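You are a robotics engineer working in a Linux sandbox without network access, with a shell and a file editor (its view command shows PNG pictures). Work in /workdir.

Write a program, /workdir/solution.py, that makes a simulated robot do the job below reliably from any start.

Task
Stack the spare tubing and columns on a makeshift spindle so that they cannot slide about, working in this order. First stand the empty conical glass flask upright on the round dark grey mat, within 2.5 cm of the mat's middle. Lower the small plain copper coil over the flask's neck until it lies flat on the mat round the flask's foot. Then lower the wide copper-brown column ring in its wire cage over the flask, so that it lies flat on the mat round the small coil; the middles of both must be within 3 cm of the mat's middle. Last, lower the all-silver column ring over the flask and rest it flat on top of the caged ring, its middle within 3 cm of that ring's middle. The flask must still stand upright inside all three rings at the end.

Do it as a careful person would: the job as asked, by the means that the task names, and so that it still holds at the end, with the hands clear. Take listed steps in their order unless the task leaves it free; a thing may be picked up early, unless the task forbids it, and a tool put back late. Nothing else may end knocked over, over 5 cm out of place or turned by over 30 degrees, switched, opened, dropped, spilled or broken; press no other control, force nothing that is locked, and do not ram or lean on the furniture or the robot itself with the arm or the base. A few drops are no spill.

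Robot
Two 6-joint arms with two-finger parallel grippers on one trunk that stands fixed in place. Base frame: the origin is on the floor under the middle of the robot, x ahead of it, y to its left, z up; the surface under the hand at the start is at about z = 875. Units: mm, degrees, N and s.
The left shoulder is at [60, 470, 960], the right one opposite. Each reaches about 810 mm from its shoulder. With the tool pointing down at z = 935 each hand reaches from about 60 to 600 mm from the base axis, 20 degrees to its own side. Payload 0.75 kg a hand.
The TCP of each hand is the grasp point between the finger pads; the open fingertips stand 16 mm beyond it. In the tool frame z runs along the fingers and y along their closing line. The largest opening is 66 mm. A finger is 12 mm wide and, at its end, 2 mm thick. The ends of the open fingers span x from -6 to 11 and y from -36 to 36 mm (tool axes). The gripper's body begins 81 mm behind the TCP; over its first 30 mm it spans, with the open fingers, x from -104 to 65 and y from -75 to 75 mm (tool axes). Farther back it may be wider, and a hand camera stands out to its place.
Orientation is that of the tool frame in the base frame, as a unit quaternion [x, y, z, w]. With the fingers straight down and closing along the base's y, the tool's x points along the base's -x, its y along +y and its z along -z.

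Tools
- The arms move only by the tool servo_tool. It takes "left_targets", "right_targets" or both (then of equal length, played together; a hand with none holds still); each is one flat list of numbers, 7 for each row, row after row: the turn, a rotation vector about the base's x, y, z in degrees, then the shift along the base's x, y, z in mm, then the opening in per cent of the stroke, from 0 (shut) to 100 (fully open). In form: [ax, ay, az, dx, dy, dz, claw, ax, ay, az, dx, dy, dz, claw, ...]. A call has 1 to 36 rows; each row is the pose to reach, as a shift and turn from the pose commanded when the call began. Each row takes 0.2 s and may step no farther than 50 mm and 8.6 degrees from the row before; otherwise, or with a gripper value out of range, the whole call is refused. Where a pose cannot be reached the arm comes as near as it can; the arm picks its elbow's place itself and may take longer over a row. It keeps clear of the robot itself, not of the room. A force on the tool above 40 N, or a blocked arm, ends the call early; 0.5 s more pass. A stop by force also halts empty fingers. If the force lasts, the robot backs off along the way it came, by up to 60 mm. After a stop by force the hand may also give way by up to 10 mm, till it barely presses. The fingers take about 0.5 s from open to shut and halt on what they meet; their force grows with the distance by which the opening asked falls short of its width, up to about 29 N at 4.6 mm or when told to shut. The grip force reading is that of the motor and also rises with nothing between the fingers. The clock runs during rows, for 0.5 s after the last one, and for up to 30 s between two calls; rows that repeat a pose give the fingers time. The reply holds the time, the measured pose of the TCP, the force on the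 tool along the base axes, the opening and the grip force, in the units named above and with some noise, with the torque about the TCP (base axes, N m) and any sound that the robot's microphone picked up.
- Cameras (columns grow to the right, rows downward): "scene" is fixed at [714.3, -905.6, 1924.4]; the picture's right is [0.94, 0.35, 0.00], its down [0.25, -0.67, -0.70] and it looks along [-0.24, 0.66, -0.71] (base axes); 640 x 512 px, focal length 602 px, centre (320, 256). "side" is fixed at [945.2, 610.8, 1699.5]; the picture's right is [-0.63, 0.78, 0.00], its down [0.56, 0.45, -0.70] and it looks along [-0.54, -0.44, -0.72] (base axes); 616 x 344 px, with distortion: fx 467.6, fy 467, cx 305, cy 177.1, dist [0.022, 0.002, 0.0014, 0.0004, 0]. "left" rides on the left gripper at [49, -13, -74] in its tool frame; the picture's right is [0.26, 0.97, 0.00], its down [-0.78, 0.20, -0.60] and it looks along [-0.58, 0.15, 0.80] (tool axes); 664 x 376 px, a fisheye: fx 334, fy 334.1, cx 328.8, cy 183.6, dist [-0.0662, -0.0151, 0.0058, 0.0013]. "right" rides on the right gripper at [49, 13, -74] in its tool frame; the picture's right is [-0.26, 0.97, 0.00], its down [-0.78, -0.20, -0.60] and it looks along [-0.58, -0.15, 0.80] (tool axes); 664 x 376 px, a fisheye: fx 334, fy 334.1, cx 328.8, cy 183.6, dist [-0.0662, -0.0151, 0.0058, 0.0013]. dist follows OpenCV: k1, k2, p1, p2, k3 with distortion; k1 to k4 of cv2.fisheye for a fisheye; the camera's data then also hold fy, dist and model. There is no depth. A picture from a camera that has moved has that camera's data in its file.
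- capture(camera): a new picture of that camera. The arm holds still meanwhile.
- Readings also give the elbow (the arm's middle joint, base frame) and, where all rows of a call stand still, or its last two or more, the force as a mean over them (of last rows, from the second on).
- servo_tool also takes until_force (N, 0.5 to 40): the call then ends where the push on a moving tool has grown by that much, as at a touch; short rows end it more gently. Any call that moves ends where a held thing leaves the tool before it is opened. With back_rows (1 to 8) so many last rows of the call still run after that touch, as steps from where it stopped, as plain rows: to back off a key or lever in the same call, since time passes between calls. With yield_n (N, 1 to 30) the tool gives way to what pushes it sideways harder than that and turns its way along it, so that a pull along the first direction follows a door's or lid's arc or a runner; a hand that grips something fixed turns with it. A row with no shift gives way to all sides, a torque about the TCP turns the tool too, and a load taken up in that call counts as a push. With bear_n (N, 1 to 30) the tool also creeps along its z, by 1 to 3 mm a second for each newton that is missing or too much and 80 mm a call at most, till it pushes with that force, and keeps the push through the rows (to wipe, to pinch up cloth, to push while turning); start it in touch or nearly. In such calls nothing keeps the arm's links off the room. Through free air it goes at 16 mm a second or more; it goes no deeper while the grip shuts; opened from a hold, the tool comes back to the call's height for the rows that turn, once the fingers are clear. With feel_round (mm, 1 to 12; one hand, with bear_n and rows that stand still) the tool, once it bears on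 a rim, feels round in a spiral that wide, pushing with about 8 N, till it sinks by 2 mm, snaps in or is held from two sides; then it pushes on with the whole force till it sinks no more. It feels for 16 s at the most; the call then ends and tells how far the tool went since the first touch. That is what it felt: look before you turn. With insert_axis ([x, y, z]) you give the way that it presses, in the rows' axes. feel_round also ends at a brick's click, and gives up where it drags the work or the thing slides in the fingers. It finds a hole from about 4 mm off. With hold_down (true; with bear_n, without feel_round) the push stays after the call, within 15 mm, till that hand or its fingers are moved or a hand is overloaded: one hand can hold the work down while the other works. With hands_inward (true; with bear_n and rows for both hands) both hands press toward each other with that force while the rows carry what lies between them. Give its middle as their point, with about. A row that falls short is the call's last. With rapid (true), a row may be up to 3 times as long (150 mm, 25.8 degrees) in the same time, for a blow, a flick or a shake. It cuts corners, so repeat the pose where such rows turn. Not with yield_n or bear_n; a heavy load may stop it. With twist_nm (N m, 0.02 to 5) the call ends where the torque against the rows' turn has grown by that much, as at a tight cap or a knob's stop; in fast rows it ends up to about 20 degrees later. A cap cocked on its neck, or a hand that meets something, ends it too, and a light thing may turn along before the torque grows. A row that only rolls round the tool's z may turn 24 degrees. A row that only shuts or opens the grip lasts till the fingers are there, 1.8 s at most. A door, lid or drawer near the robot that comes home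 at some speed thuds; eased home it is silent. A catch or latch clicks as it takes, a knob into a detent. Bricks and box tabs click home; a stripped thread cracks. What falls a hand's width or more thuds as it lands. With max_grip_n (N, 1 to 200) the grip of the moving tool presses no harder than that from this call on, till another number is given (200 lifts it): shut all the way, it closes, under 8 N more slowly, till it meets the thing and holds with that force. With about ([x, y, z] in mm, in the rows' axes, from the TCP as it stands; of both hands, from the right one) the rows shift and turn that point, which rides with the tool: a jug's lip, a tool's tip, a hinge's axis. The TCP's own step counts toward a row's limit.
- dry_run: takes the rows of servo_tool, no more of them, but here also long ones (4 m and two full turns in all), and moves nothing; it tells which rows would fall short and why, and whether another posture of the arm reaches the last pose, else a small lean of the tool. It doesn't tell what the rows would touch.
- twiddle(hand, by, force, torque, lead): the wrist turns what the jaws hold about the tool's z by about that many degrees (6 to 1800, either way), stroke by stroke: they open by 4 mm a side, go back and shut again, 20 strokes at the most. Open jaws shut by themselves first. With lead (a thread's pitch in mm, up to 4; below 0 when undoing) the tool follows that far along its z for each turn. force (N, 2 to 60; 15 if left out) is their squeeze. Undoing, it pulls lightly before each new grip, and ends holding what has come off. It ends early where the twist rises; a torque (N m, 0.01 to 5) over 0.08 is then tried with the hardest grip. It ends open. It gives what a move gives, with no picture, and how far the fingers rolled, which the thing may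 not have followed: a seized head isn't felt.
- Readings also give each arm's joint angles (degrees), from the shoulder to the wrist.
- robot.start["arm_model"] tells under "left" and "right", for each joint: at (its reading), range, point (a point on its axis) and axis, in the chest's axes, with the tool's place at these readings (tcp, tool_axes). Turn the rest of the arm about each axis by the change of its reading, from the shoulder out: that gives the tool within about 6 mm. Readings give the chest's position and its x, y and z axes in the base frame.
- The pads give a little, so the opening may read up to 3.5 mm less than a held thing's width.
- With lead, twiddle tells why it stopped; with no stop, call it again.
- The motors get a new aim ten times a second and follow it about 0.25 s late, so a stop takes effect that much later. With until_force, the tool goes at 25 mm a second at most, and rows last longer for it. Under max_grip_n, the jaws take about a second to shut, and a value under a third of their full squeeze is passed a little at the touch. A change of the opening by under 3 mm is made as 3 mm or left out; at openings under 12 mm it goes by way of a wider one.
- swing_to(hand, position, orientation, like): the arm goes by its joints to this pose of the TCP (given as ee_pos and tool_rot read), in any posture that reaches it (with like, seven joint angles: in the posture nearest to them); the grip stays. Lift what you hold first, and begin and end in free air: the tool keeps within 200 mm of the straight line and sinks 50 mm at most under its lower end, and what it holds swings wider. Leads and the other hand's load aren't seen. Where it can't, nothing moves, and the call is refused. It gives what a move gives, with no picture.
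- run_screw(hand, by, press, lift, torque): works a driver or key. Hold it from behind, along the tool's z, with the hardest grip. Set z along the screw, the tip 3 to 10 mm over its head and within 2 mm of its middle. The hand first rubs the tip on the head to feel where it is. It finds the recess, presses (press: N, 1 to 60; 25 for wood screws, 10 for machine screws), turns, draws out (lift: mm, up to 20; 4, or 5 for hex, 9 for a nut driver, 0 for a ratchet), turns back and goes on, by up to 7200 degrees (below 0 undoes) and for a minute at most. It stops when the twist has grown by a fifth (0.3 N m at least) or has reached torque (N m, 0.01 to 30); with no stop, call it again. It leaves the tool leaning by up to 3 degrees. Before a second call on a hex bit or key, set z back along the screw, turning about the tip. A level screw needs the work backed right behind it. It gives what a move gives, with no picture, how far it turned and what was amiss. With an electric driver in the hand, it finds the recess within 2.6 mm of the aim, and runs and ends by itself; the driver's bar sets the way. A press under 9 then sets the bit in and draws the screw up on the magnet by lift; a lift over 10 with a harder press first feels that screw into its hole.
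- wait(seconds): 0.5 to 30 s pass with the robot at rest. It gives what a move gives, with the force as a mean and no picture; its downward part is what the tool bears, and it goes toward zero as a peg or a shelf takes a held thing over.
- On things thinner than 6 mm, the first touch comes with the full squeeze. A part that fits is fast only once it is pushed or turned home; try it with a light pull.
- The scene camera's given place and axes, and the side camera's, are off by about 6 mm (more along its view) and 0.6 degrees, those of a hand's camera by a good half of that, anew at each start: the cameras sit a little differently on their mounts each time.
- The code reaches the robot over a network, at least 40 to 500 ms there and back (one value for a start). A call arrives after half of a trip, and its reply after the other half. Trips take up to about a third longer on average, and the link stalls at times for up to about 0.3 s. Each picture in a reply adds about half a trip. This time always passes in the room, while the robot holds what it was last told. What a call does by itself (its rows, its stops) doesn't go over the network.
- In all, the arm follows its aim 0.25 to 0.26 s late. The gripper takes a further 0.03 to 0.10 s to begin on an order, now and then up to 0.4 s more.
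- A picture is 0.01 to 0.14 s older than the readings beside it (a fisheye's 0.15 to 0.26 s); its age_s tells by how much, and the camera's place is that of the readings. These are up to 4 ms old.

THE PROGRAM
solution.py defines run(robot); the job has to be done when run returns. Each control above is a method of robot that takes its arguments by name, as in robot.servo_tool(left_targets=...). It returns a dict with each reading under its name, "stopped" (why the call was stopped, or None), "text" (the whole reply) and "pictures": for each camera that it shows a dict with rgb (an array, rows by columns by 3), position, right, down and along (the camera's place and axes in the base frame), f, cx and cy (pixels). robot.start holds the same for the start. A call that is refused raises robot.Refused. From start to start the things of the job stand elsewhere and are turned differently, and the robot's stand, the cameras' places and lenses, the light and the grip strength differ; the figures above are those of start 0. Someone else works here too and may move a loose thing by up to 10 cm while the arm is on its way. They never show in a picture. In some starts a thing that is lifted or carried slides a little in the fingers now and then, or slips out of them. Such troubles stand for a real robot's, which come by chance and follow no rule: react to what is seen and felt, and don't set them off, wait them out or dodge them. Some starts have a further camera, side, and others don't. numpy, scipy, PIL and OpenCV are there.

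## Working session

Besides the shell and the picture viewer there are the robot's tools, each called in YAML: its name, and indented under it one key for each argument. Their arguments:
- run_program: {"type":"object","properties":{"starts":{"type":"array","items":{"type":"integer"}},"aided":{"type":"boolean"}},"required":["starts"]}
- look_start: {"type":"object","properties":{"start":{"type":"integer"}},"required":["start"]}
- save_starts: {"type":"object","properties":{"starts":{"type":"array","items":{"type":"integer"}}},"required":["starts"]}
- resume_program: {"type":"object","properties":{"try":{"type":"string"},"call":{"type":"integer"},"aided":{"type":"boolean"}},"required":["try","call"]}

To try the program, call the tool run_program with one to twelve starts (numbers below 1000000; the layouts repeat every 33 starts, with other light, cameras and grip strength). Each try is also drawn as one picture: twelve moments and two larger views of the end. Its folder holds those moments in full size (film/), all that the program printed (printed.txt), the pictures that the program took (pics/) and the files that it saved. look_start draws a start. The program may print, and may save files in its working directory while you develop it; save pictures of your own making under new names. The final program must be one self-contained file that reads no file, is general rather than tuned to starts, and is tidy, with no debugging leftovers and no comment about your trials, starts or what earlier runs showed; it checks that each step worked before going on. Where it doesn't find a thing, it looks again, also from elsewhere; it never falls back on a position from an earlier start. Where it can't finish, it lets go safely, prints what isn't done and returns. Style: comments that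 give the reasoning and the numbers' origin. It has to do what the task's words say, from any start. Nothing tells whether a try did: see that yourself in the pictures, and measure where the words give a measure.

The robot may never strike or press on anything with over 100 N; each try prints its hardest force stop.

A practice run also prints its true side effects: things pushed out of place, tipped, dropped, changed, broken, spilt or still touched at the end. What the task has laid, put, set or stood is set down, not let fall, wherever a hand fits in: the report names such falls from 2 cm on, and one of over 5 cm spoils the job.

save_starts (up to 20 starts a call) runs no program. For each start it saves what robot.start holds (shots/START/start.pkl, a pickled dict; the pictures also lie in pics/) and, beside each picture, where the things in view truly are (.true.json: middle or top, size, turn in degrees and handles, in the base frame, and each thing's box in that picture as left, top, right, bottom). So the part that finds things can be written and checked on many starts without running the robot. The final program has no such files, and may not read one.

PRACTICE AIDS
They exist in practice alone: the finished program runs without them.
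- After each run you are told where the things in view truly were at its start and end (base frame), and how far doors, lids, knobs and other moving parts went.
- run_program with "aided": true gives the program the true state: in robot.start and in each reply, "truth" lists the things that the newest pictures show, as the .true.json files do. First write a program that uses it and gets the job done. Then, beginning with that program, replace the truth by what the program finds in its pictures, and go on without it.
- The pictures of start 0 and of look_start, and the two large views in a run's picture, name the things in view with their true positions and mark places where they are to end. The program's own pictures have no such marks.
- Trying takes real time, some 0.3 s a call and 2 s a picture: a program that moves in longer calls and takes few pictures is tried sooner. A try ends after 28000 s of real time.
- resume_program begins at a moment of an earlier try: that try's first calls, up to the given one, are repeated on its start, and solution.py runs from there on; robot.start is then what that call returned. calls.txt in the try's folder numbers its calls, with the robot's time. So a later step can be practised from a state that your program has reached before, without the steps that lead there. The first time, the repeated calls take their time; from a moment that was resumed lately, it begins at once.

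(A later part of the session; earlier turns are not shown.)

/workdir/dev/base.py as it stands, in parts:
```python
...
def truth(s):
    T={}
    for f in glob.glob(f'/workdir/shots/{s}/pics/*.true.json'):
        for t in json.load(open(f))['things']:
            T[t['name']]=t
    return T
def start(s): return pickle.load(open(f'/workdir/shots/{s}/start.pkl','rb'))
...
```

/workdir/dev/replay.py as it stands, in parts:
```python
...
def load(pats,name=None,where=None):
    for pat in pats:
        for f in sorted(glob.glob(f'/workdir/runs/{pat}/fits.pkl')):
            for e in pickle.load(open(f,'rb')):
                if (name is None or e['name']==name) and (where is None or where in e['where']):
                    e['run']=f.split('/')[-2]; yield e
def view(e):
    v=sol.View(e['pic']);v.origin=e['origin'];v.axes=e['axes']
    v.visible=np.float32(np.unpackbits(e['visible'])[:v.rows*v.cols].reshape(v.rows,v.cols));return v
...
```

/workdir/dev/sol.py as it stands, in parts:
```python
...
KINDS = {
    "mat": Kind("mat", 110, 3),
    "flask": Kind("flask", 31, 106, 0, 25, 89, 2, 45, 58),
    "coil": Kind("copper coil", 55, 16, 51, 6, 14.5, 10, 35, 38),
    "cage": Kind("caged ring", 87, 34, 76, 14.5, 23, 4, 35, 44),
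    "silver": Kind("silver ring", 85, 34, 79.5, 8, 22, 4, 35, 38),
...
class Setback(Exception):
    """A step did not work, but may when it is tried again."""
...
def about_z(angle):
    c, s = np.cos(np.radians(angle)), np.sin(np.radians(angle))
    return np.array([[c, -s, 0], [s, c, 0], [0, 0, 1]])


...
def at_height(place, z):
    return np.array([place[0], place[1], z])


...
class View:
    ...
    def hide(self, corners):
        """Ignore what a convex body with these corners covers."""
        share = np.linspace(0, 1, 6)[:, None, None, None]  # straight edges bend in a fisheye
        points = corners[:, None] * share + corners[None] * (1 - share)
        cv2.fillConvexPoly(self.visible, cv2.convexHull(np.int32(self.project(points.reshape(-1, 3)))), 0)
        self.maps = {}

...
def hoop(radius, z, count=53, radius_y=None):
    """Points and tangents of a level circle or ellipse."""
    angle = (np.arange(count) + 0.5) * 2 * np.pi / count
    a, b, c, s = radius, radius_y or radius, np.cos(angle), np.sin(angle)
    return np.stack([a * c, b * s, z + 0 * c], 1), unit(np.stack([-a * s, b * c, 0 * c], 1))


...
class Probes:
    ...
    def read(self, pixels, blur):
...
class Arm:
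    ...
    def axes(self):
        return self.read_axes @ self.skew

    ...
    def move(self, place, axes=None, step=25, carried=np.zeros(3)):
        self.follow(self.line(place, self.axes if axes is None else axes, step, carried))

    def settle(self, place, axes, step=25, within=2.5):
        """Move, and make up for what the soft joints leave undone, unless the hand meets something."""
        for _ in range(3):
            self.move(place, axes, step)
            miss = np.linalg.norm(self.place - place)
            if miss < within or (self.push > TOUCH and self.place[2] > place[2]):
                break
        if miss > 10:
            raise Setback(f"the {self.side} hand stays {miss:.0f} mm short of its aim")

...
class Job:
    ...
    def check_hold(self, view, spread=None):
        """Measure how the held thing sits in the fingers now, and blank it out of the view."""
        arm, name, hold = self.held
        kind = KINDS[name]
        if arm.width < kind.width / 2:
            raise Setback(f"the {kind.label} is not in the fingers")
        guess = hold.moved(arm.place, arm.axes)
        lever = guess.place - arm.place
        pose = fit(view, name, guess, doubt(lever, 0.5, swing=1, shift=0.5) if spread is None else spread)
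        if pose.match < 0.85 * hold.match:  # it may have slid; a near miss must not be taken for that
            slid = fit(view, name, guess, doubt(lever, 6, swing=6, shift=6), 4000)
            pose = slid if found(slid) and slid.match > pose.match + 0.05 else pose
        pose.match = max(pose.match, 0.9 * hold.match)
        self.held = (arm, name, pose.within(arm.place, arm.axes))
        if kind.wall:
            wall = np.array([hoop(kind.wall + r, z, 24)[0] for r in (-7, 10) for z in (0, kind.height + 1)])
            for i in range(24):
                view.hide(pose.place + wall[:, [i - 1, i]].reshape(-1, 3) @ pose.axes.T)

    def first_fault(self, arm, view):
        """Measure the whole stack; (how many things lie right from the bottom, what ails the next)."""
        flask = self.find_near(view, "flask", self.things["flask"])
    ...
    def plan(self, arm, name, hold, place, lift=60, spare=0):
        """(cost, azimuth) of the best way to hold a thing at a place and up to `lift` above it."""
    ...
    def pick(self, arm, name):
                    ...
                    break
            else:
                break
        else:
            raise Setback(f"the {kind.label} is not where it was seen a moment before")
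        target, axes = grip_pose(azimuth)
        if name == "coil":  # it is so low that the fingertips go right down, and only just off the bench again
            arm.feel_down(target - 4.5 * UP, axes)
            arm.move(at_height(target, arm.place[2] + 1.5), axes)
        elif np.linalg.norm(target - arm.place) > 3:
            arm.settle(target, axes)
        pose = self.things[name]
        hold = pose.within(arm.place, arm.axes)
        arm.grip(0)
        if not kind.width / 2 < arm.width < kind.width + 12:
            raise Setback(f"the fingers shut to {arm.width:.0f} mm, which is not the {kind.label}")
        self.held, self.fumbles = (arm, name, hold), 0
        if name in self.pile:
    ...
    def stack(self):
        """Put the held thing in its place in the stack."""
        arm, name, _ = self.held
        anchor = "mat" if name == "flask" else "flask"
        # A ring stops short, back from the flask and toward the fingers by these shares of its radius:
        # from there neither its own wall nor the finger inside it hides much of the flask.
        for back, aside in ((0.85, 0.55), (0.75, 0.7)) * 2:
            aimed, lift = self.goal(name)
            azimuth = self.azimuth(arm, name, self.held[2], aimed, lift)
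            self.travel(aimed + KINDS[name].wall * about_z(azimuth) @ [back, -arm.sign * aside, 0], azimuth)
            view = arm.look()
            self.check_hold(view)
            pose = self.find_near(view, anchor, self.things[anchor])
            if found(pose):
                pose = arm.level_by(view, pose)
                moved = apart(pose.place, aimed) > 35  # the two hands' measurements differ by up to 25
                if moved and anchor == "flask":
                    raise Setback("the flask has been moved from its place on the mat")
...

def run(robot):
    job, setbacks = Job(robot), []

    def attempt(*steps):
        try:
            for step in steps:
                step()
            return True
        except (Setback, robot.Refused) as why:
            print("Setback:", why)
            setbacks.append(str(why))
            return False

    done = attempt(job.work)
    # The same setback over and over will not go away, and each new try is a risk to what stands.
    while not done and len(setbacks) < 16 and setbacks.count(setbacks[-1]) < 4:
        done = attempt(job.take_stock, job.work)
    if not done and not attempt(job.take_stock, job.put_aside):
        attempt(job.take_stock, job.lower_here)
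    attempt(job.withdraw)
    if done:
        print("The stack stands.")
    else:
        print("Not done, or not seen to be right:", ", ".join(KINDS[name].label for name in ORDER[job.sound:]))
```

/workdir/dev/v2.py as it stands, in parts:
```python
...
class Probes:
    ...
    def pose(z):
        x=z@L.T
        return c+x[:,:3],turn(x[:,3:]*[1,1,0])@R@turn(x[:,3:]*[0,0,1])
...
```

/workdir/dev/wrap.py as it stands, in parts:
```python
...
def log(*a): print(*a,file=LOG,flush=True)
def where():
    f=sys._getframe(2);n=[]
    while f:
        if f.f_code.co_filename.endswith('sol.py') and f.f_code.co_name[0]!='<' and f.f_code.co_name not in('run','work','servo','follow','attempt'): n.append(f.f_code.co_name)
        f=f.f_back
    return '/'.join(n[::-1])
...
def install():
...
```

View /workdir/dev/m1.png

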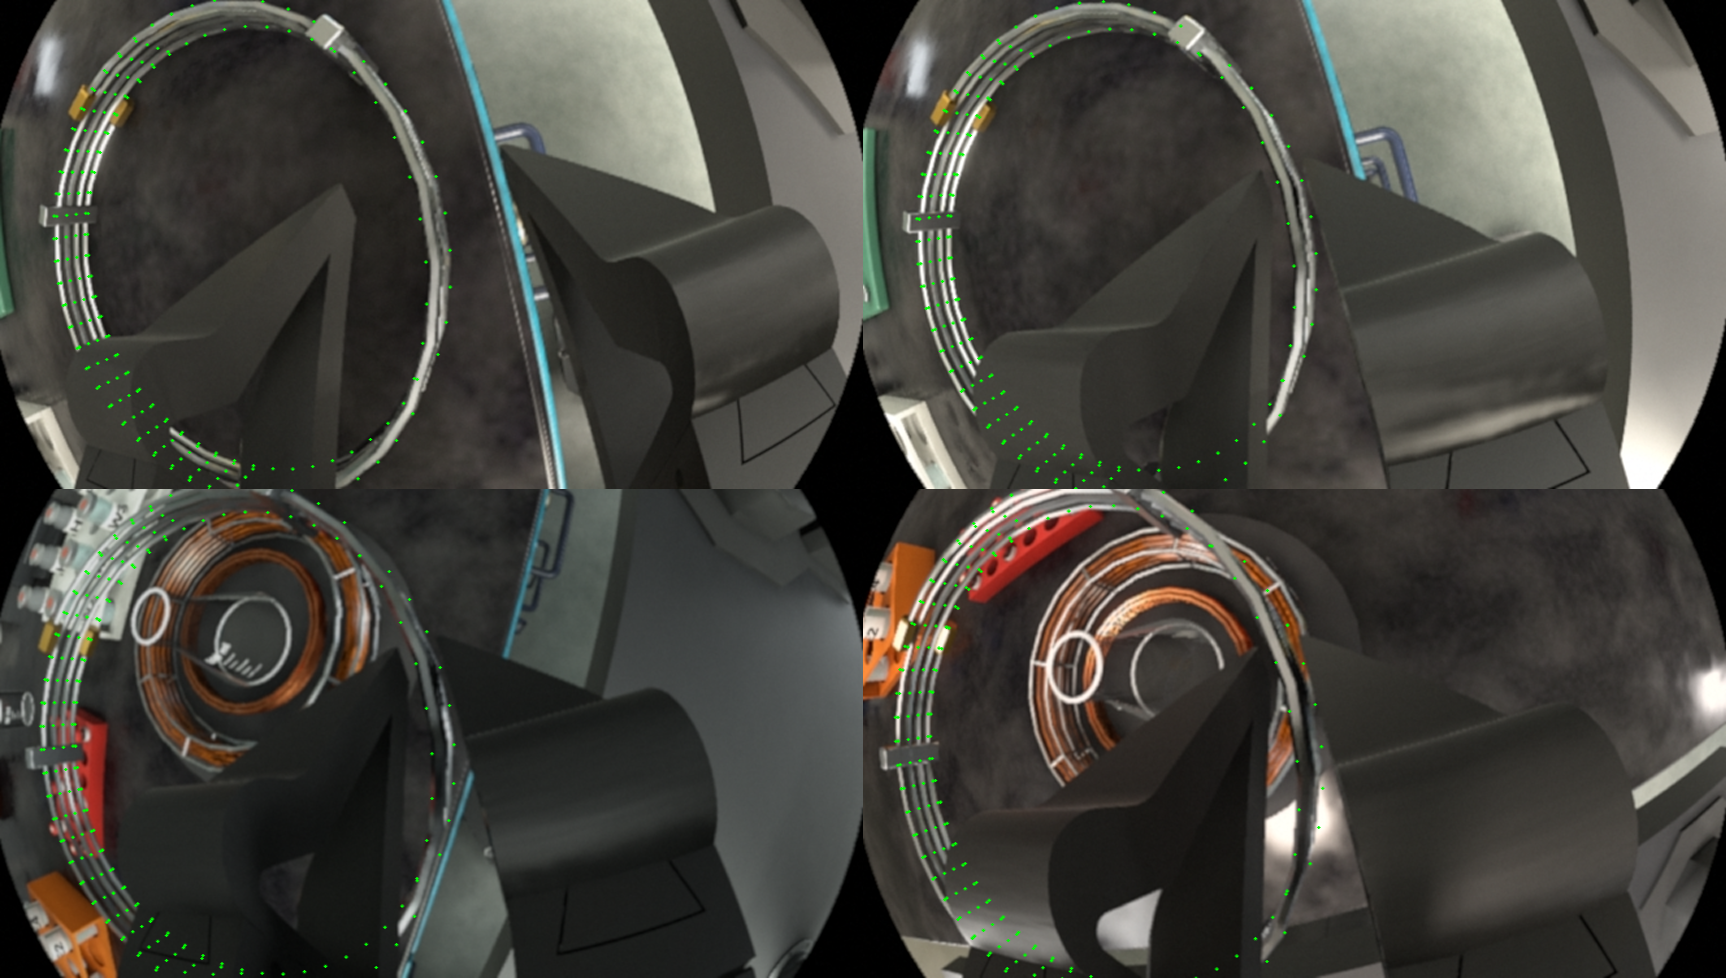

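```bash
cd /workdir; python - <<'E'
p='/workdir/dev/sol.py';s=open(p).read()
def rep(a,b):
    global s
    assert s.count(a)==1,(s.count(a),a)
    s=s.replace(a,b)
rep('''        # A ring stops short, back from the flask and toward the fingers by these shares of its radius:
        # from there neither its own wall nor the finger inside it hides much of the flask.
        for back, aside in ((0.85, 0.55), (0.75, 0.7)) * 2:
''','''        # Stop short, back from the goal and toward the fingers by these shares of a ring's radius (for
        # the flask, of the coil's): from there neither the held thing nor the fingers hide much of it.
        radius = KINDS[name].wall or KINDS["coil"].wall
        for back, aside in ((0.85, 0.55), (0.75, 0.7)) * 2:
''')
rep('''aimed + KINDS[name].wall * about_z(azimuth) @''','''aimed + radius * about_z(azimuth) @''')
rep('''                view.hide(pose.place + wall[:, [i - 1, i]].reshape(-1, 3) @ pose.axes.T)
''','''                view.hide(pose.place + wall[:, [i - 1, i]].reshape(-1, 3) @ pose.axes.T)
        else:
            view.hide(pose.place + hoop(16, kind.height - 2, 16)[0] @ pose.axes.T)
''')
rep('''            arm.move(at_height(target, arm.place[2] + 1.5), axes)
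''','''            for _ in range(3):
                arm.move(at_height(target, arm.place[2] + 1.5), axes)
                if arm.push < 3:
                    break
''')
open(p,'w').write(s)

# a switchboard for provoking the recovery paths in the harness (by lying to the program, not by touching the world)
p='/workdir/dev/wrap.py';s=open(p).read()
rep('''def run(robot):
    global LOG
    LOG=open('log.txt','w');install()
''','''def provoke(robot):
    import json
    try: plan=json.load(open('/workdir/dev/provoke.json'))
    except FileNotFoundError: return
    mat=[t for t in robot.start['truth'] if t['name']=='mouse mat'][0]['centre']
    what=plan.get('%d,%d'%tuple(mat[:2]));log('provoke',what)
    if not what: return
    if what[0]=='blind':   # the fixed cameras find nothing of these
        c0=sol.Job.could_be
        def could_be(s,name,pose): return c0(s,name,pose) and not (name in what[1:] and 'survey' in where())
        sol.Job.could_be=could_be
    if what[0]=='fault':   # the inspection of a pile of n things reports a fault in thing k, once
        f0=sol.Job.first_fault;left=[2]
        def first_fault(s,arm,view):
            r=f0(s,arm,view)
            if len(s.pile)==what[1] and left[0]: left[0]-=1;return what[2],'is said to be wrong'
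            return r
        sol.Job.first_fault=first_fault
    if what[0]=='aim':   # the aim for this thing fails n times
        a0=sol.Job.aim;left=[what[2]];seen=[0]
        def aim(s,name,view):
            if name==what[1] and left[0] and 'x' and (len(what)<4 or s.held[0].place[2]<1010):
                left[0]-=1;raise sol.Setback('provoked')
            return a0(s,name,view)
        sol.Job.aim=aim
    if what[0]=='off':   # this thing is put down off its place, once
        a0=sol.Job.aim;left=[1 if what[1]=='flask' else 2]
        def aim(s,name,view):
            r=a0(s,name,view)
            if name==what[1] and left[0]: left[0]-=1;r=r+what[2]
            return r
        sol.Job.aim=aim
def run(robot):
    global LOG
    LOG=open('log.txt','w');install()
    if 'truth' in robot.start: provoke(robot)
''')
open(p,'w').write(s)
import json
json.dump({'442,-16':['blind','flask','mat','coil','cage','silver'],
 '424,-54':['fault',4,0],
 '433,-40':['aim','cage',2,1],
 '366,-48':['off','flask',[-25,25,0]],
 '411,-183':['fault',3,1],
 '397,-23':['aim','silver',99]},open('/workdir/dev/provoke.json','w'))
E
python -c "
import sys; sys.path.insert(0,'dev')
from base import truth
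for s in (0,3,7,18,24,19): print(s,truth(s)['mouse mat']['centre'])"
```

```text
0 [442.0, -16.0, 876.0]
3 [424.0, -54.0, 876.0]
7 [433.0, -40.0, 876.0]
18 [366.0, -48.0, 876.0]
24 [411.0, -183.0, 876.0]
19 [397.0, -23.0, 876.0]
```

run_program:
  starts: [0,3,7,18,24,19]
  aided: true

```text
start 0: the program ran to its end; ended at 274 s after 133 calls; force stops 0; side effects: none; picture: runs/014_start0/film.png
truly, at the start (base frame, mm): conical flask middle [512.0, 204.0, 928.0], turned -55.0 degrees; mouse mat middle [442.0, -16.0, 876.0], turned 180.0 degrees; tubing coil middle [324.0, 204.0, 883.0], turned 119.0 degrees; capillary column middle [409.0, 518.0, 892.0], turned 163.0 degrees; packed column middle [437.0, -353.0, 892.0], turned -100.0 degrees; centrifuge tube middle [594.0, 362.0, 938.0], turned -90.0 degrees; centrifuge tube middle [594.0, 258.0, 938.0], turned -90.0 degrees; crimp cap middle [580.0, -80.0, 958.0], turned -90.0 degrees; autosampler vial middle [568.0, 25.0, 896.0], turned -90.0 degrees; crimp cap middle [580.0, -120.0, 958.0], turned -90.0 degrees; headspace vial middle [580.0, -80.0, 918.0], turned -90.0 degrees; centrifuge tube middle [646.0, 362.0, 938.0], turned -90.0 degrees; autosampler vial middle [568.0, 91.0, 896.0], turned -90.0 degrees; tube rack middle [620.0, 310.0, 905.0], turned -90.0 degrees; crimp cap middle [580.0, -160.0, 958.0], turned -90.0 degrees; headspace vial middle [580.0, -120.0, 918.0], turned -90.0 degrees
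truly, at the end (base frame, mm): conical flask middle [438.0, -19.0, 931.0], turned -99.0 degrees; mouse mat middle [442.0, -16.0, 876.0], turned 180.0 degrees; tubing coil middle [433.0, -16.0, 886.0], turned 52.0 degrees; capillary column middle [431.0, -15.0, 895.0], turned 36.0 degrees; packed column middle [433.0, -11.0, 929.0], turned -10.0 degrees; crimping ram middle [630.0, -360.0, 1028.0], slid to -0.0 (shut 0.0, open 45.0); crimping press lever middle [633.0, -405.0, 1242.0], turned to -0.0 degrees (shut 0.0, open 65.0); centrifuge tube middle [594.0, 362.0, 938.0], turned -90.0 degrees; vortex mixer speed dial middle [595.0, 558.0, 911.0], turned to 0.0 degrees (shut 0.0, open 240.0); sample reader scan key middle [593.0, -618.0, 898.0], slid to -0.0 (shut 0.0, open 2.0); marker pen middle [555.0, 660.0, 884.0], turned -86.0 degrees; centrifuge tube middle [646.0, 362.0, 938.0], turned -90.0 degrees; centrifuge tube middle [594.0, 258.0, 938.0], turned -90.0 degrees; bench cloth middle [377.0, -782.0, 876.0], its own corners [[266.0, -668.0, 876.0], [261.0, -885.0, 877.0], [481.0, -892.0, 876.0], [486.0, -674.0, 877.0]], 100% lying open; tube rack middle [620.0, 310.0, 905.0], turned -90.0 degrees; vortex mixer cup middle [700.0, 530.0, 973.0], slid to -0.0 (shut 0.0, open 3.0)
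truly, parts that move: crimping ram slides from 0 (shut) to 45 (open) mm: -0 at the start, -0 to -0 on the way, -0 at the end; crimping press lever turns from 0 (shut) to 65 (open) degrees: -0 at the start, -0 to -0 on the way, -0 at the end; vortex mixer speed dial turns from 0 (shut) to 240 (open) degrees: 0 at the start, 0 to 0 on the way, 0 at the end; sample prep upper drawer slides from 0 (shut) to 360 (open) mm: 0 at the start, 0 to 0 on the way, 0 at the end; block heater power switch turns from 0 (shut) to 20 (open) degrees: -0 at the start, -0 to -0 on the way, -0 at the end; vortex mixer cup slides from 0 (shut) to 3 (open) mm: -0 at the start, -0 to -0 on the way, -0 at the end; sample reader scan key slides from 0 (shut) to 2 (open) mm: -0 at the start, -0 to -0 on the way, -0 at the end; block heater heat dial turns from 0 (shut) to 270 (open) degrees: 0 at the start, 0 to 0 on the way, 0 at the end
The stack stands.

start 3: the program ran to its end; ended at 295 s after 191 calls; force stops 0; side effects: none; picture: runs/014_start3/film.png
truly, at the start (base frame, mm): conical flask middle [469.0, 241.0, 928.0], turned 159.0 degrees; mouse mat middle [424.0, -54.0, 876.0], turned 10.0 degrees; tubing coil middle [325.0, 191.0, 883.0], turned -70.0 degrees; capillary column middle [452.0, 480.0, 892.0], turned 85.0 degrees; packed column middle [445.0, -302.0, 892.0], turned -2.0 degrees; crimp cap middle [580.0, -80.0, 958.0], turned -90.0 degrees; autosampler vial middle [568.0, 25.0, 896.0], turned -90.0 degrees; crimp cap middle [580.0, -120.0, 958.0], turned -90.0 degrees; headspace vial middle [580.0, -80.0, 918.0], turned -90.0 degrees; autosampler vial middle [568.0, 91.0, 896.0], turned -90.0 degrees; crimp cap middle [580.0,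 -160.0, 958.0], turned -90.0 degrees; headspace vial middle [580.0, -120.0, 918.0], turned -90.0 degrees; autosampler vial middle [568.0, 135.0, 896.0], turned -90.0 degrees; headspace vial middle [580.0, -160.0, 918.0], turned -90.0 degrees; vial rack middle [590.0, 80.0, 885.0], turned -90.0 degrees; autosampler vial middle [612.0, 25.0, 896.0], turned -90.0 degrees
truly, at the end (base frame, mm): conical flask middle [422.0, -54.0, 931.0], turned 79.0 degrees; mouse mat middle [425.0, -53.0, 876.0], turned 11.0 degrees; tubing coil middle [420.0, -53.0, 886.0], turned -136.0 degrees; capillary column middle [431.0, -249.0, 892.0], turned -91.0 degrees; packed column middle [426.0, -240.0, 926.0], turned -13.0 degrees; crimping ram middle [630.0, -360.0, 1028.0], slid to -0.0 (shut 0.0, open 45.0); centrifuge tube middle [594.0, 362.0, 938.0], turned -90.0 degrees; crimping press lever middle [633.0, -405.0, 1242.0], turned to -0.0 degrees (shut 0.0, open 65.0); vortex mixer speed dial middle [595.0, 558.0, 911.0], turned to 0.0 degrees (shut 0.0, open 240.0); sample reader scan key middle [593.0, -618.0, 898.0], slid to -0.0 (shut 0.0, open 2.0); marker pen middle [555.0, 660.0, 884.0], turned -86.0 degrees; centrifuge tube middle [646.0, 362.0, 938.0], turned -90.0 degrees; centrifuge tube middle [594.0, 258.0, 938.0], turned -90.0 degrees; bench cloth middle [377.0, -782.0, 876.0], its own corners [[266.0, -668.0, 876.0], [261.0, -885.0, 877.0], [481.0, -892.0, 876.0], [486.0, -674.0, 877.0]], 100% lying open; sample prep upper drawer middle [440.0, 510.0, 734.0], slid to 0.0 (shut 0.0, open 360.0); tube rack middle [620.0, 310.0, 905.0], turned -90.0 degrees
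truly, parts that move: crimping ram slides from 0 (shut) to 45 (open) mm: -0 at the start, -0 to -0 on the way, -0 at the end; crimping press lever turns from 0 (shut) to 65 (open) degrees: -0 at the start, -0 to -0 on the way, -0 at the end; vortex mixer speed dial turns from 0 (shut) to 240 (open) degrees: 0 at the start, 0 to 0 on the way, 0 at the end; sample prep upper drawer slides from 0 (shut) to 360 (open) mm: 0 at the start, 0 to 0 on the way, 0 at the end; block heater power switch turns from 0 (shut) to 20 (open) degrees: -0 at the start, -0 to -0 on the way, -0 at the end; sample reader scan key slides from 0 (shut) to 2 (open) mm: -0 at the start, -0 to -0 on the way, -0 at the end; vortex mixer cup slides from 0 (shut) to 3 (open) mm: -0 at the start, -0 to -0 on the way, -0 at the end; sample prep lower drawer slides from 0 (shut) to 360 (open) mm: 0 at the start, 0 to 0 on the way, 0 at the end
Setback: the flask is said to be wrong
Setback: the silver ring meets something 11 mm above its place
Setback: the silver ring meets something 10 mm above its place
Setback: the right hand stays 21 mm short of its aim
Setback: the right hand stays 21 mm short of its aim
Setback: the right hand stays 22 mm short of its aim
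Setback: the right hand stays 21 mm short of its aim
Setback: the right hand stays 20 mm short of its aim
Setback: the right hand stays 19 mm short of its aim
Setback: the right hand stays 19 mm short of its aim
Setback: the right hand stays 18 mm short of its aim
Setback: the right hand stays 19 mm short of its aim
Setback: the right hand stays 20 mm short of its aim
Setback: the right hand stays 18 mm short of its aim
Setback: the right hand stays 18 mm short of its aim
Setback: the right hand stays 18 mm short of its aim
Setback: the right hand stays 18 mm short of its aim
Not done, or not seen to be right: flask, copper coil, caged ring, silver ring

start 7: the program ran to its end; ended at 289 s after 146 calls; force stops 0; side effects: none; picture: runs/014_start7/film.png
truly, at the start (base frame, mm): conical flask middle [500.0, 188.0, 928.0], turned 140.0 degrees; mouse mat middle [433.0, -40.0, 876.0], turned -90.0 degrees; tubing coil middle [356.0, 127.0, 883.0], turned 98.0 degrees; capillary column middle [433.0, 355.0, 892.0], turned 178.0 degrees; packed column middle [341.0, -326.0, 892.0], turned -33.0 degrees; centrifuge tube middle [594.0, 208.0, 938.0], turned -90.0 degrees; centrifuge tube middle [594.0, 312.0, 938.0], turned -90.0 degrees; crimp cap middle [580.0, -130.0, 958.0], turned -90.0 degrees; autosampler vial middle [568.0, -25.0, 896.0], turned -90.0 degrees; tube rack middle [620.0, 260.0, 905.0], turned -90.0 degrees; autosampler vial middle [568.0, 85.0, 896.0], turned -90.0 degrees; autosampler vial middle [568.0, 41.0, 896.0], turned -90.0 degrees; centrifuge tube middle [646.0, 208.0, 938.0], turned -90.0 degrees; crimp cap middle [580.0, -170.0, 958.0], turned -90.0 degrees; centrifuge tube middle [646.0, 312.0,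 938.0], turned -90.0 degrees; headspace vial middle [580.0, -130.0, 918.0], turned -90.0 degrees
truly, at the end (base frame, mm): conical flask middle [430.0, -44.0, 931.0], turned 96.0 degrees; mouse mat middle [431.0, -44.0, 876.0], turned -88.0 degrees; tubing coil middle [431.0, -42.0, 886.0], turned 82.0 degrees; capillary column middle [427.0, -41.0, 895.0], turned 41.0 degrees; packed column middle [429.0, -40.0, 929.0], turned 60.0 degrees; crimping ram middle [630.0, -410.0, 1028.0], slid to -0.0 (shut 0.0, open 45.0); crimping press lever middle [633.0, -455.0, 1242.0], turned to -0.0 degrees (shut 0.0, open 65.0); vortex mixer speed dial middle [595.0, 508.0, 911.0], turned to 0.0 degrees (shut 0.0, open 240.0); marker pen middle [555.0, 610.0, 884.0], turned -86.0 degrees; centrifuge tube middle [594.0, 312.0, 938.0], turned -90.0 degrees; block heater power switch middle [574.0, 670.0, 919.0], turned to -0.0 degrees (shut 0.0, open 20.0); crimp cap middle [580.0, -210.0, 958.0], turned -90.0 degrees; sample reader scan key middle [593.0, -668.0, 898.0], slid to -0.0 (shut 0.0, open 2.0); block heater heat dial middle [564.0, 718.0, 917.0], turned to 0.0 degrees (shut 0.0, open 270.0); centrifuge tube middle [646.0, 312.0, 938.0], turned -90.0 degrees; vortex mixer cup middle [700.0, 480.0, 973.0], slid to -0.0 (shut 0.0, open 3.0)
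truly, parts that move: crimping ram slides from 0 (shut) to 45 (open) mm: -0 at the start, -0 to -0 on the way, -0 at the end; crimping press lever turns from 0 (shut) to 65 (open) degrees: -0 at the start, -0 to -0 on the way, -0 at the end; vortex mixer speed dial turns from 0 (shut) to 240 (open) degrees: 0 at the start, 0 to 0 on the way, 0 at the end; block heater power switch turns from 0 (shut) to 20 (open) degrees: -0 at the start, -0 to -0 on the way, -0 at the end; sample prep upper drawer slides from 0 (shut) to 360 (open) mm: 0 at the start, 0 to 0 on the way, 0 at the end; block heater heat dial turns from 0 (shut) to 270 (open) degrees: 0 at the start, 0 to 0 on the way, 0 at the end; vortex mixer cup slides from 0 (shut) to 3 (open) mm: -0 at the start, -0 to -0 on the way, -0 at the end; sample prep lower drawer slides from 0 (shut) to 360 (open) mm: 0 at the start, 0 to 0 on the way, 0 at the end
Setback: provoked
Setback: provoked
The stack stands.

start 18: the program ran to its end; ended at 229 s after 139 calls; force stops 0; side effects: none; picture: runs/014_start18/film.png
truly, at the start (base frame, mm): conical flask middle [498.0, 135.0, 928.0], turned 40.0 degrees; mouse mat middle [366.0, -48.0, 876.0], turned 178.0 degrees; tubing coil middle [362.0, 160.0, 883.0], turned 82.0 degrees; capillary column middle [347.0, 391.0, 892.0], turned 54.0 degrees; packed column middle [405.0, -288.0, 892.0], turned 90.0 degrees; crimp cap middle [580.0, -130.0, 958.0], turned -90.0 degrees; autosampler vial middle [568.0, -25.0, 896.0], turned -90.0 degrees; crimp cap middle [580.0, -170.0, 958.0], turned -90.0 degrees; headspace vial middle [580.0, -130.0, 918.0], turned -90.0 degrees; centrifuge tube middle [594.0, 312.0, 938.0], turned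 -90.0 degrees; centrifuge tube middle [594.0, 208.0, 938.0], turned -90.0 degrees; autosampler vial middle [568.0, 41.0, 896.0], turned -90.0 degrees; crimp cap middle [580.0, -210.0, 958.0], turned -90.0 degrees; headspace vial middle [580.0, -170.0, 918.0], turned -90.0 degrees; autosampler vial middle [568.0, 85.0, 896.0], turned -90.0 degrees; headspace vial middle [580.0, -210.0, 918.0], turned -90.0 degrees
truly, at the end (base frame, mm): conical flask middle [365.0, -53.0, 931.0], turned 19.0 degrees; mouse mat middle [366.0, -51.0, 876.0], turned 178.0 degrees; tubing coil middle [363.0, -52.0, 886.0], turned 17.0 degrees; capillary column middle [360.0, -52.0, 895.0], turned -64.0 degrees; packed column middle [361.0, -52.0, 929.0], turned 130.0 degrees; crimping ram middle [630.0, -410.0, 1028.0], slid to -0.0 (shut 0.0, open 45.0); crimping press lever middle [633.0, -455.0, 1242.0], turned to -0.0 degrees (shut 0.0, open 65.0); vortex mixer speed dial middle [595.0, 508.0, 911.0], turned to 0.0 degrees (shut 0.0, open 240.0); marker pen middle [555.0, 610.0, 884.0], turned -86.0 degrees; centrifuge tube middle [594.0, 312.0, 938.0], turned -90.0 degrees; crimp cap middle [580.0, -210.0, 958.0], turned -90.0 degrees; sample reader scan key middle [593.0, -668.0, 898.0], slid to -0.0 (shut 0.0, open 2.0); block heater heat dial middle [564.0, 718.0, 917.0], turned to 0.0 degrees (shut 0.0, open 270.0); centrifuge tube middle [646.0, 312.0, 938.0], turned -90.0 degrees; vortex mixer cup middle [700.0, 480.0, 973.0], slid to -0.0 (shut 0.0, open 3.0); headspace vial middle [580.0, -210.0, 918.0], turned -90.0 degrees
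truly, parts that move: crimping press lever turns from 0 (shut) to 65 (open) degrees: -0 at the start, -0 to -0 on the way, -0 at the end; sample reader scan key slides from 0 (shut) to 2 (open) mm: -0 at the start, -0 to -0 on the way, -0 at the end; vial upper drawer slides from 0 (shut) to 360 (open) mm: 0 at the start, 0 to 0 on the way, 0 at the end; vortex mixer speed dial turns from 0 (shut) to 240 (open) degrees: 0 at the start, 0 to 0 on the way, 0 at the end; block heater power switch turns from 0 (shut) to 20 (open) degrees: -0 at the start, -0 to -0 on the way, -0 at the end; sample prep upper drawer slides from 0 (shut) to 360 (open) mm: 0 at the start, 0 to 0 on the way, 0 at the end; block heater heat dial turns from 0 (shut) to 270 (open) degrees: 0 at the start, 0 to 0 on the way, 0 at the end; vortex mixer cup slides from 0 (shut) to 3 (open) mm: -0 at the start, -0 to -0 on the way, -0 at the end
Setback: the flask is 33 mm off the mat's middle
The stack stands.

start 24: the program ran to its end; ended at 373 s after 220 calls; force stops 0; side effects: none; picture: runs/014_start24/film.png
truly, at the start (base frame, mm): conical flask middle [463.0, 147.0, 928.0], turned -84.0 degrees; mouse mat middle [411.0, -183.0, 876.0], turned -86.0 degrees; tubing coil middle [318.0, 94.0, 883.0], turned 34.0 degrees; capillary column middle [398.0, 372.0, 892.0], turned 78.0 degrees; packed column middle [391.0, -415.0, 892.0], turned -169.0 degrees; centrifuge tube middle [594.0, 158.0, 938.0], turned -90.0 degrees; centrifuge tube middle [594.0, 262.0, 938.0], turned -90.0 degrees; autosampler vial middle [568.0, 35.0, 896.0], turned -90.0 degrees; crimp cap middle [580.0, -180.0, 958.0], turned -90.0 degrees; autosampler vial middle [568.0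, -75.0, 896.0], turned -90.0 degrees; autosampler vial middle [568.0, -9.0, 896.0], turned -90.0 degrees; tube rack middle [620.0, 210.0, 905.0], turned -90.0 degrees; centrifuge tube middle [646.0, 158.0, 938.0], turned -90.0 degrees; crimp cap middle [580.0, -220.0, 958.0], turned -90.0 degrees; headspace vial middle [580.0, -180.0, 918.0], turned -90.0 degrees; autosampler vial middle [612.0, 35.0, 896.0], turned -90.0 degrees
truly, at the end (base frame, mm): conical flask middle [414.0, -183.0, 931.0], turned -128.0 degrees; mouse mat middle [411.0, -179.0, 876.0], turned -86.0 degrees; tubing coil middle [414.0, -189.0, 886.0], turned 36.0 degrees; capillary column middle [412.0, -184.0, 895.0], turned -75.0 degrees; packed column middle [418.0, -187.0, 929.0], turned -133.0 degrees; crimping ram middle [630.0, -460.0, 1028.0], slid to -0.0 (shut 0.0, open 45.0); marker pen middle [555.0, 560.0, 884.0], turned -86.0 degrees; crimping press lever middle [633.0, -505.0, 1242.0], turned to -0.0 degrees (shut 0.0, open 65.0); vortex mixer speed dial middle [595.0, 458.0, 911.0], turned to 0.0 degrees (shut 0.0, open 240.0); crimp cap middle [580.0, -260.0, 958.0], turned -90.0 degrees; block heater heat dial middle [564.0, 668.0, 917.0], turned to 0.0 degrees (shut 0.0, open 270.0); headspace vial middle [580.0, -260.0, 918.0], turned -90.0 degrees; centrifuge tube middle [594.0, 262.0, 938.0], turned -90.0 degrees; crimp cap middle [580.0, -220.0, 958.0], turned -90.0 degrees; vial upper drawer middle [440.0, -365.0, 734.0], slid to 0.0 (shut 0.0, open 360.0); headspace vial middle [580.0, -220.0, 918.0], turned -90.0 degrees
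truly, parts that move: crimping ram slides from 0 (shut) to 45 (open) mm: -0 at the start, -0 to -0 on the way, -0 at the end; crimping press lever turns from 0 (shut) to 65 (open) degrees: -0 at the start, -0 to -0 on the way, -0 at the end; vortex mixer speed dial turns from 0 (shut) to 240 (open) degrees: 0 at the start, 0 to 0 on the way, 0 at the end; sample prep upper drawer slides from 0 (shut) to 360 (open) mm: 0 at the start, 0 to 0 on the way, 0 at the end; vial upper drawer slides from 0 (shut) to 360 (open) mm: 0 at the start, 0 to 0 on the way, 0 at the end; vortex mixer cup slides from 0 (shut) to 3 (open) mm: -0 at the start, -0 to -0 on the way, -0 at the end; block heater power switch turns from 0 (shut) to 20 (open) degrees: -0 at the start, -0 to -0 on the way, -0 at the end; block heater heat dial turns from 0 (shut) to 270 (open) degrees: 0 at the start, 0 to 0 on the way, 0 at the end
Setback: the copper coil is said to be wrong
The stack stands.

start 19: the program ran to its end; ended at 285 s after 140 calls; force stops 0; side effects: none; picture: runs/014_start19/film.png
truly, at the start (base frame, mm): conical flask middle [456.0, 259.0, 928.0], turned 37.0 degrees; mouse mat middle [397.0, -23.0, 876.0], turned -100.0 degrees; tubing coil middle [323.0, 276.0, 883.0], turned 29.0 degrees; capillary column middle [386.0, 518.0, 892.0], turned 63.0 degrees; packed column middle [328.0, -376.0, 892.0], turned 94.0 degrees; centrifuge tube middle [594.0, 362.0, 938.0], turned -90.0 degrees; crimping ram middle [630.0, -360.0, 1028.0], slid to -0.0 (shut 0.0, open 45.0); sample reader scan key middle [593.0, -618.0, 898.0], slid to -0.0 (shut 0.0, open 2.0); centrifuge tube middle [646.0, 362.0, 938.0], turned -90.0 degrees; vortex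 mixer speed dial middle [595.0, 558.0, 911.0], turned to 0.0 degrees (shut 0.0, open 240.0); centrifuge tube middle [594.0, 258.0, 938.0], turned -90.0 degrees; tube rack middle [620.0, 310.0, 905.0], turned -90.0 degrees; crimping press lever middle [633.0, -405.0, 1242.0], turned to -0.0 degrees (shut 0.0, open 65.0); centrifuge tube middle [646.0, 258.0, 938.0], turned -90.0 degrees; vortex mixer cup middle [700.0, 530.0, 973.0], slid to -0.0 (shut 0.0, open 3.0); sample reader middle [665.0, -580.0, 950.0], turned -90.0 degrees
truly, at the end (base frame, mm): conical flask middle [397.0, -23.0, 931.0], turned -9.0 degrees; mouse mat middle [398.0, -24.0, 876.0], turned -100.0 degrees; tubing coil middle [395.0, -23.0, 886.0], turned -55.0 degrees; capillary column middle [394.0, -25.0, 895.0], turned -64.0 degrees; packed column middle [362.0, -230.0, 892.0], turned 169.0 degrees; crimping ram middle [630.0, -360.0, 1028.0], slid to -0.0 (shut 0.0, open 45.0); centrifuge tube middle [594.0, 362.0, 938.0], turned -90.0 degrees; crimping press lever middle [633.0, -405.0, 1242.0], turned to -0.0 degrees (shut 0.0, open 65.0); vortex mixer speed dial middle [595.0, 558.0, 911.0], turned to 0.0 degrees (shut 0.0, open 240.0); sample reader scan key middle [593.0, -618.0, 898.0], slid to -0.0 (shut 0.0, open 2.0); marker pen middle [555.0, 660.0, 884.0], turned -86.0 degrees; centrifuge tube middle [646.0, 362.0, 938.0], turned -90.0 degrees; centrifuge tube middle [594.0, 258.0, 938.0], turned -90.0 degrees; bench cloth middle [377.0, -782.0, 876.0], its own corners [[266.0, -668.0, 876.0], [261.0, -885.0, 877.0], [481.0, -892.0, 876.0], [486.0, -674.0, 877.0]], 100% lying open; sample prep upper drawer middle [440.0, 510.0, 734.0], slid to 0.0 (shut 0.0, open 360.0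); tube rack middle [620.0, 310.0, 905.0], turned -90.0 degrees
truly, parts that move: crimping ram slides from 0 (shut) to 45 (open) mm: -0 at the start, -0 to -0 on the way, -0 at the end; sample reader scan key slides from 0 (shut) to 2 (open) mm: -0 at the start, -0 to -0 on the way, -0 at the end; vortex mixer speed dial turns from 0 (shut) to 240 (open) degrees: 0 at the start, 0 to 0 on the way, 0 at the end; crimping press lever turns from 0 (shut) to 65 (open) degrees: -0 at the start, -0 to -0 on the way, -0 at the end; vortex mixer cup slides from 0 (shut) to 3 (open) mm: -0 at the start, -0 to -0 on the way, -0 at the end; sample prep upper drawer slides from 0 (shut) to 360 (open) mm: 0 at the start, 0 to 0 on the way, 0 at the end; block heater power switch turns from 0 (shut) to 20 (open) degrees: -0 at the start, -0 to -0 on the way, -0 at the end; sample prep lower drawer slides from 0 (shut) to 360 (open) mm: 0 at the start, 0 to 0 on the way, 0 at the end
Setback: provoked
Setback: provoked
Setback: provoked
Setback: provoked
Not done, or not seen to be right: silver ring
```

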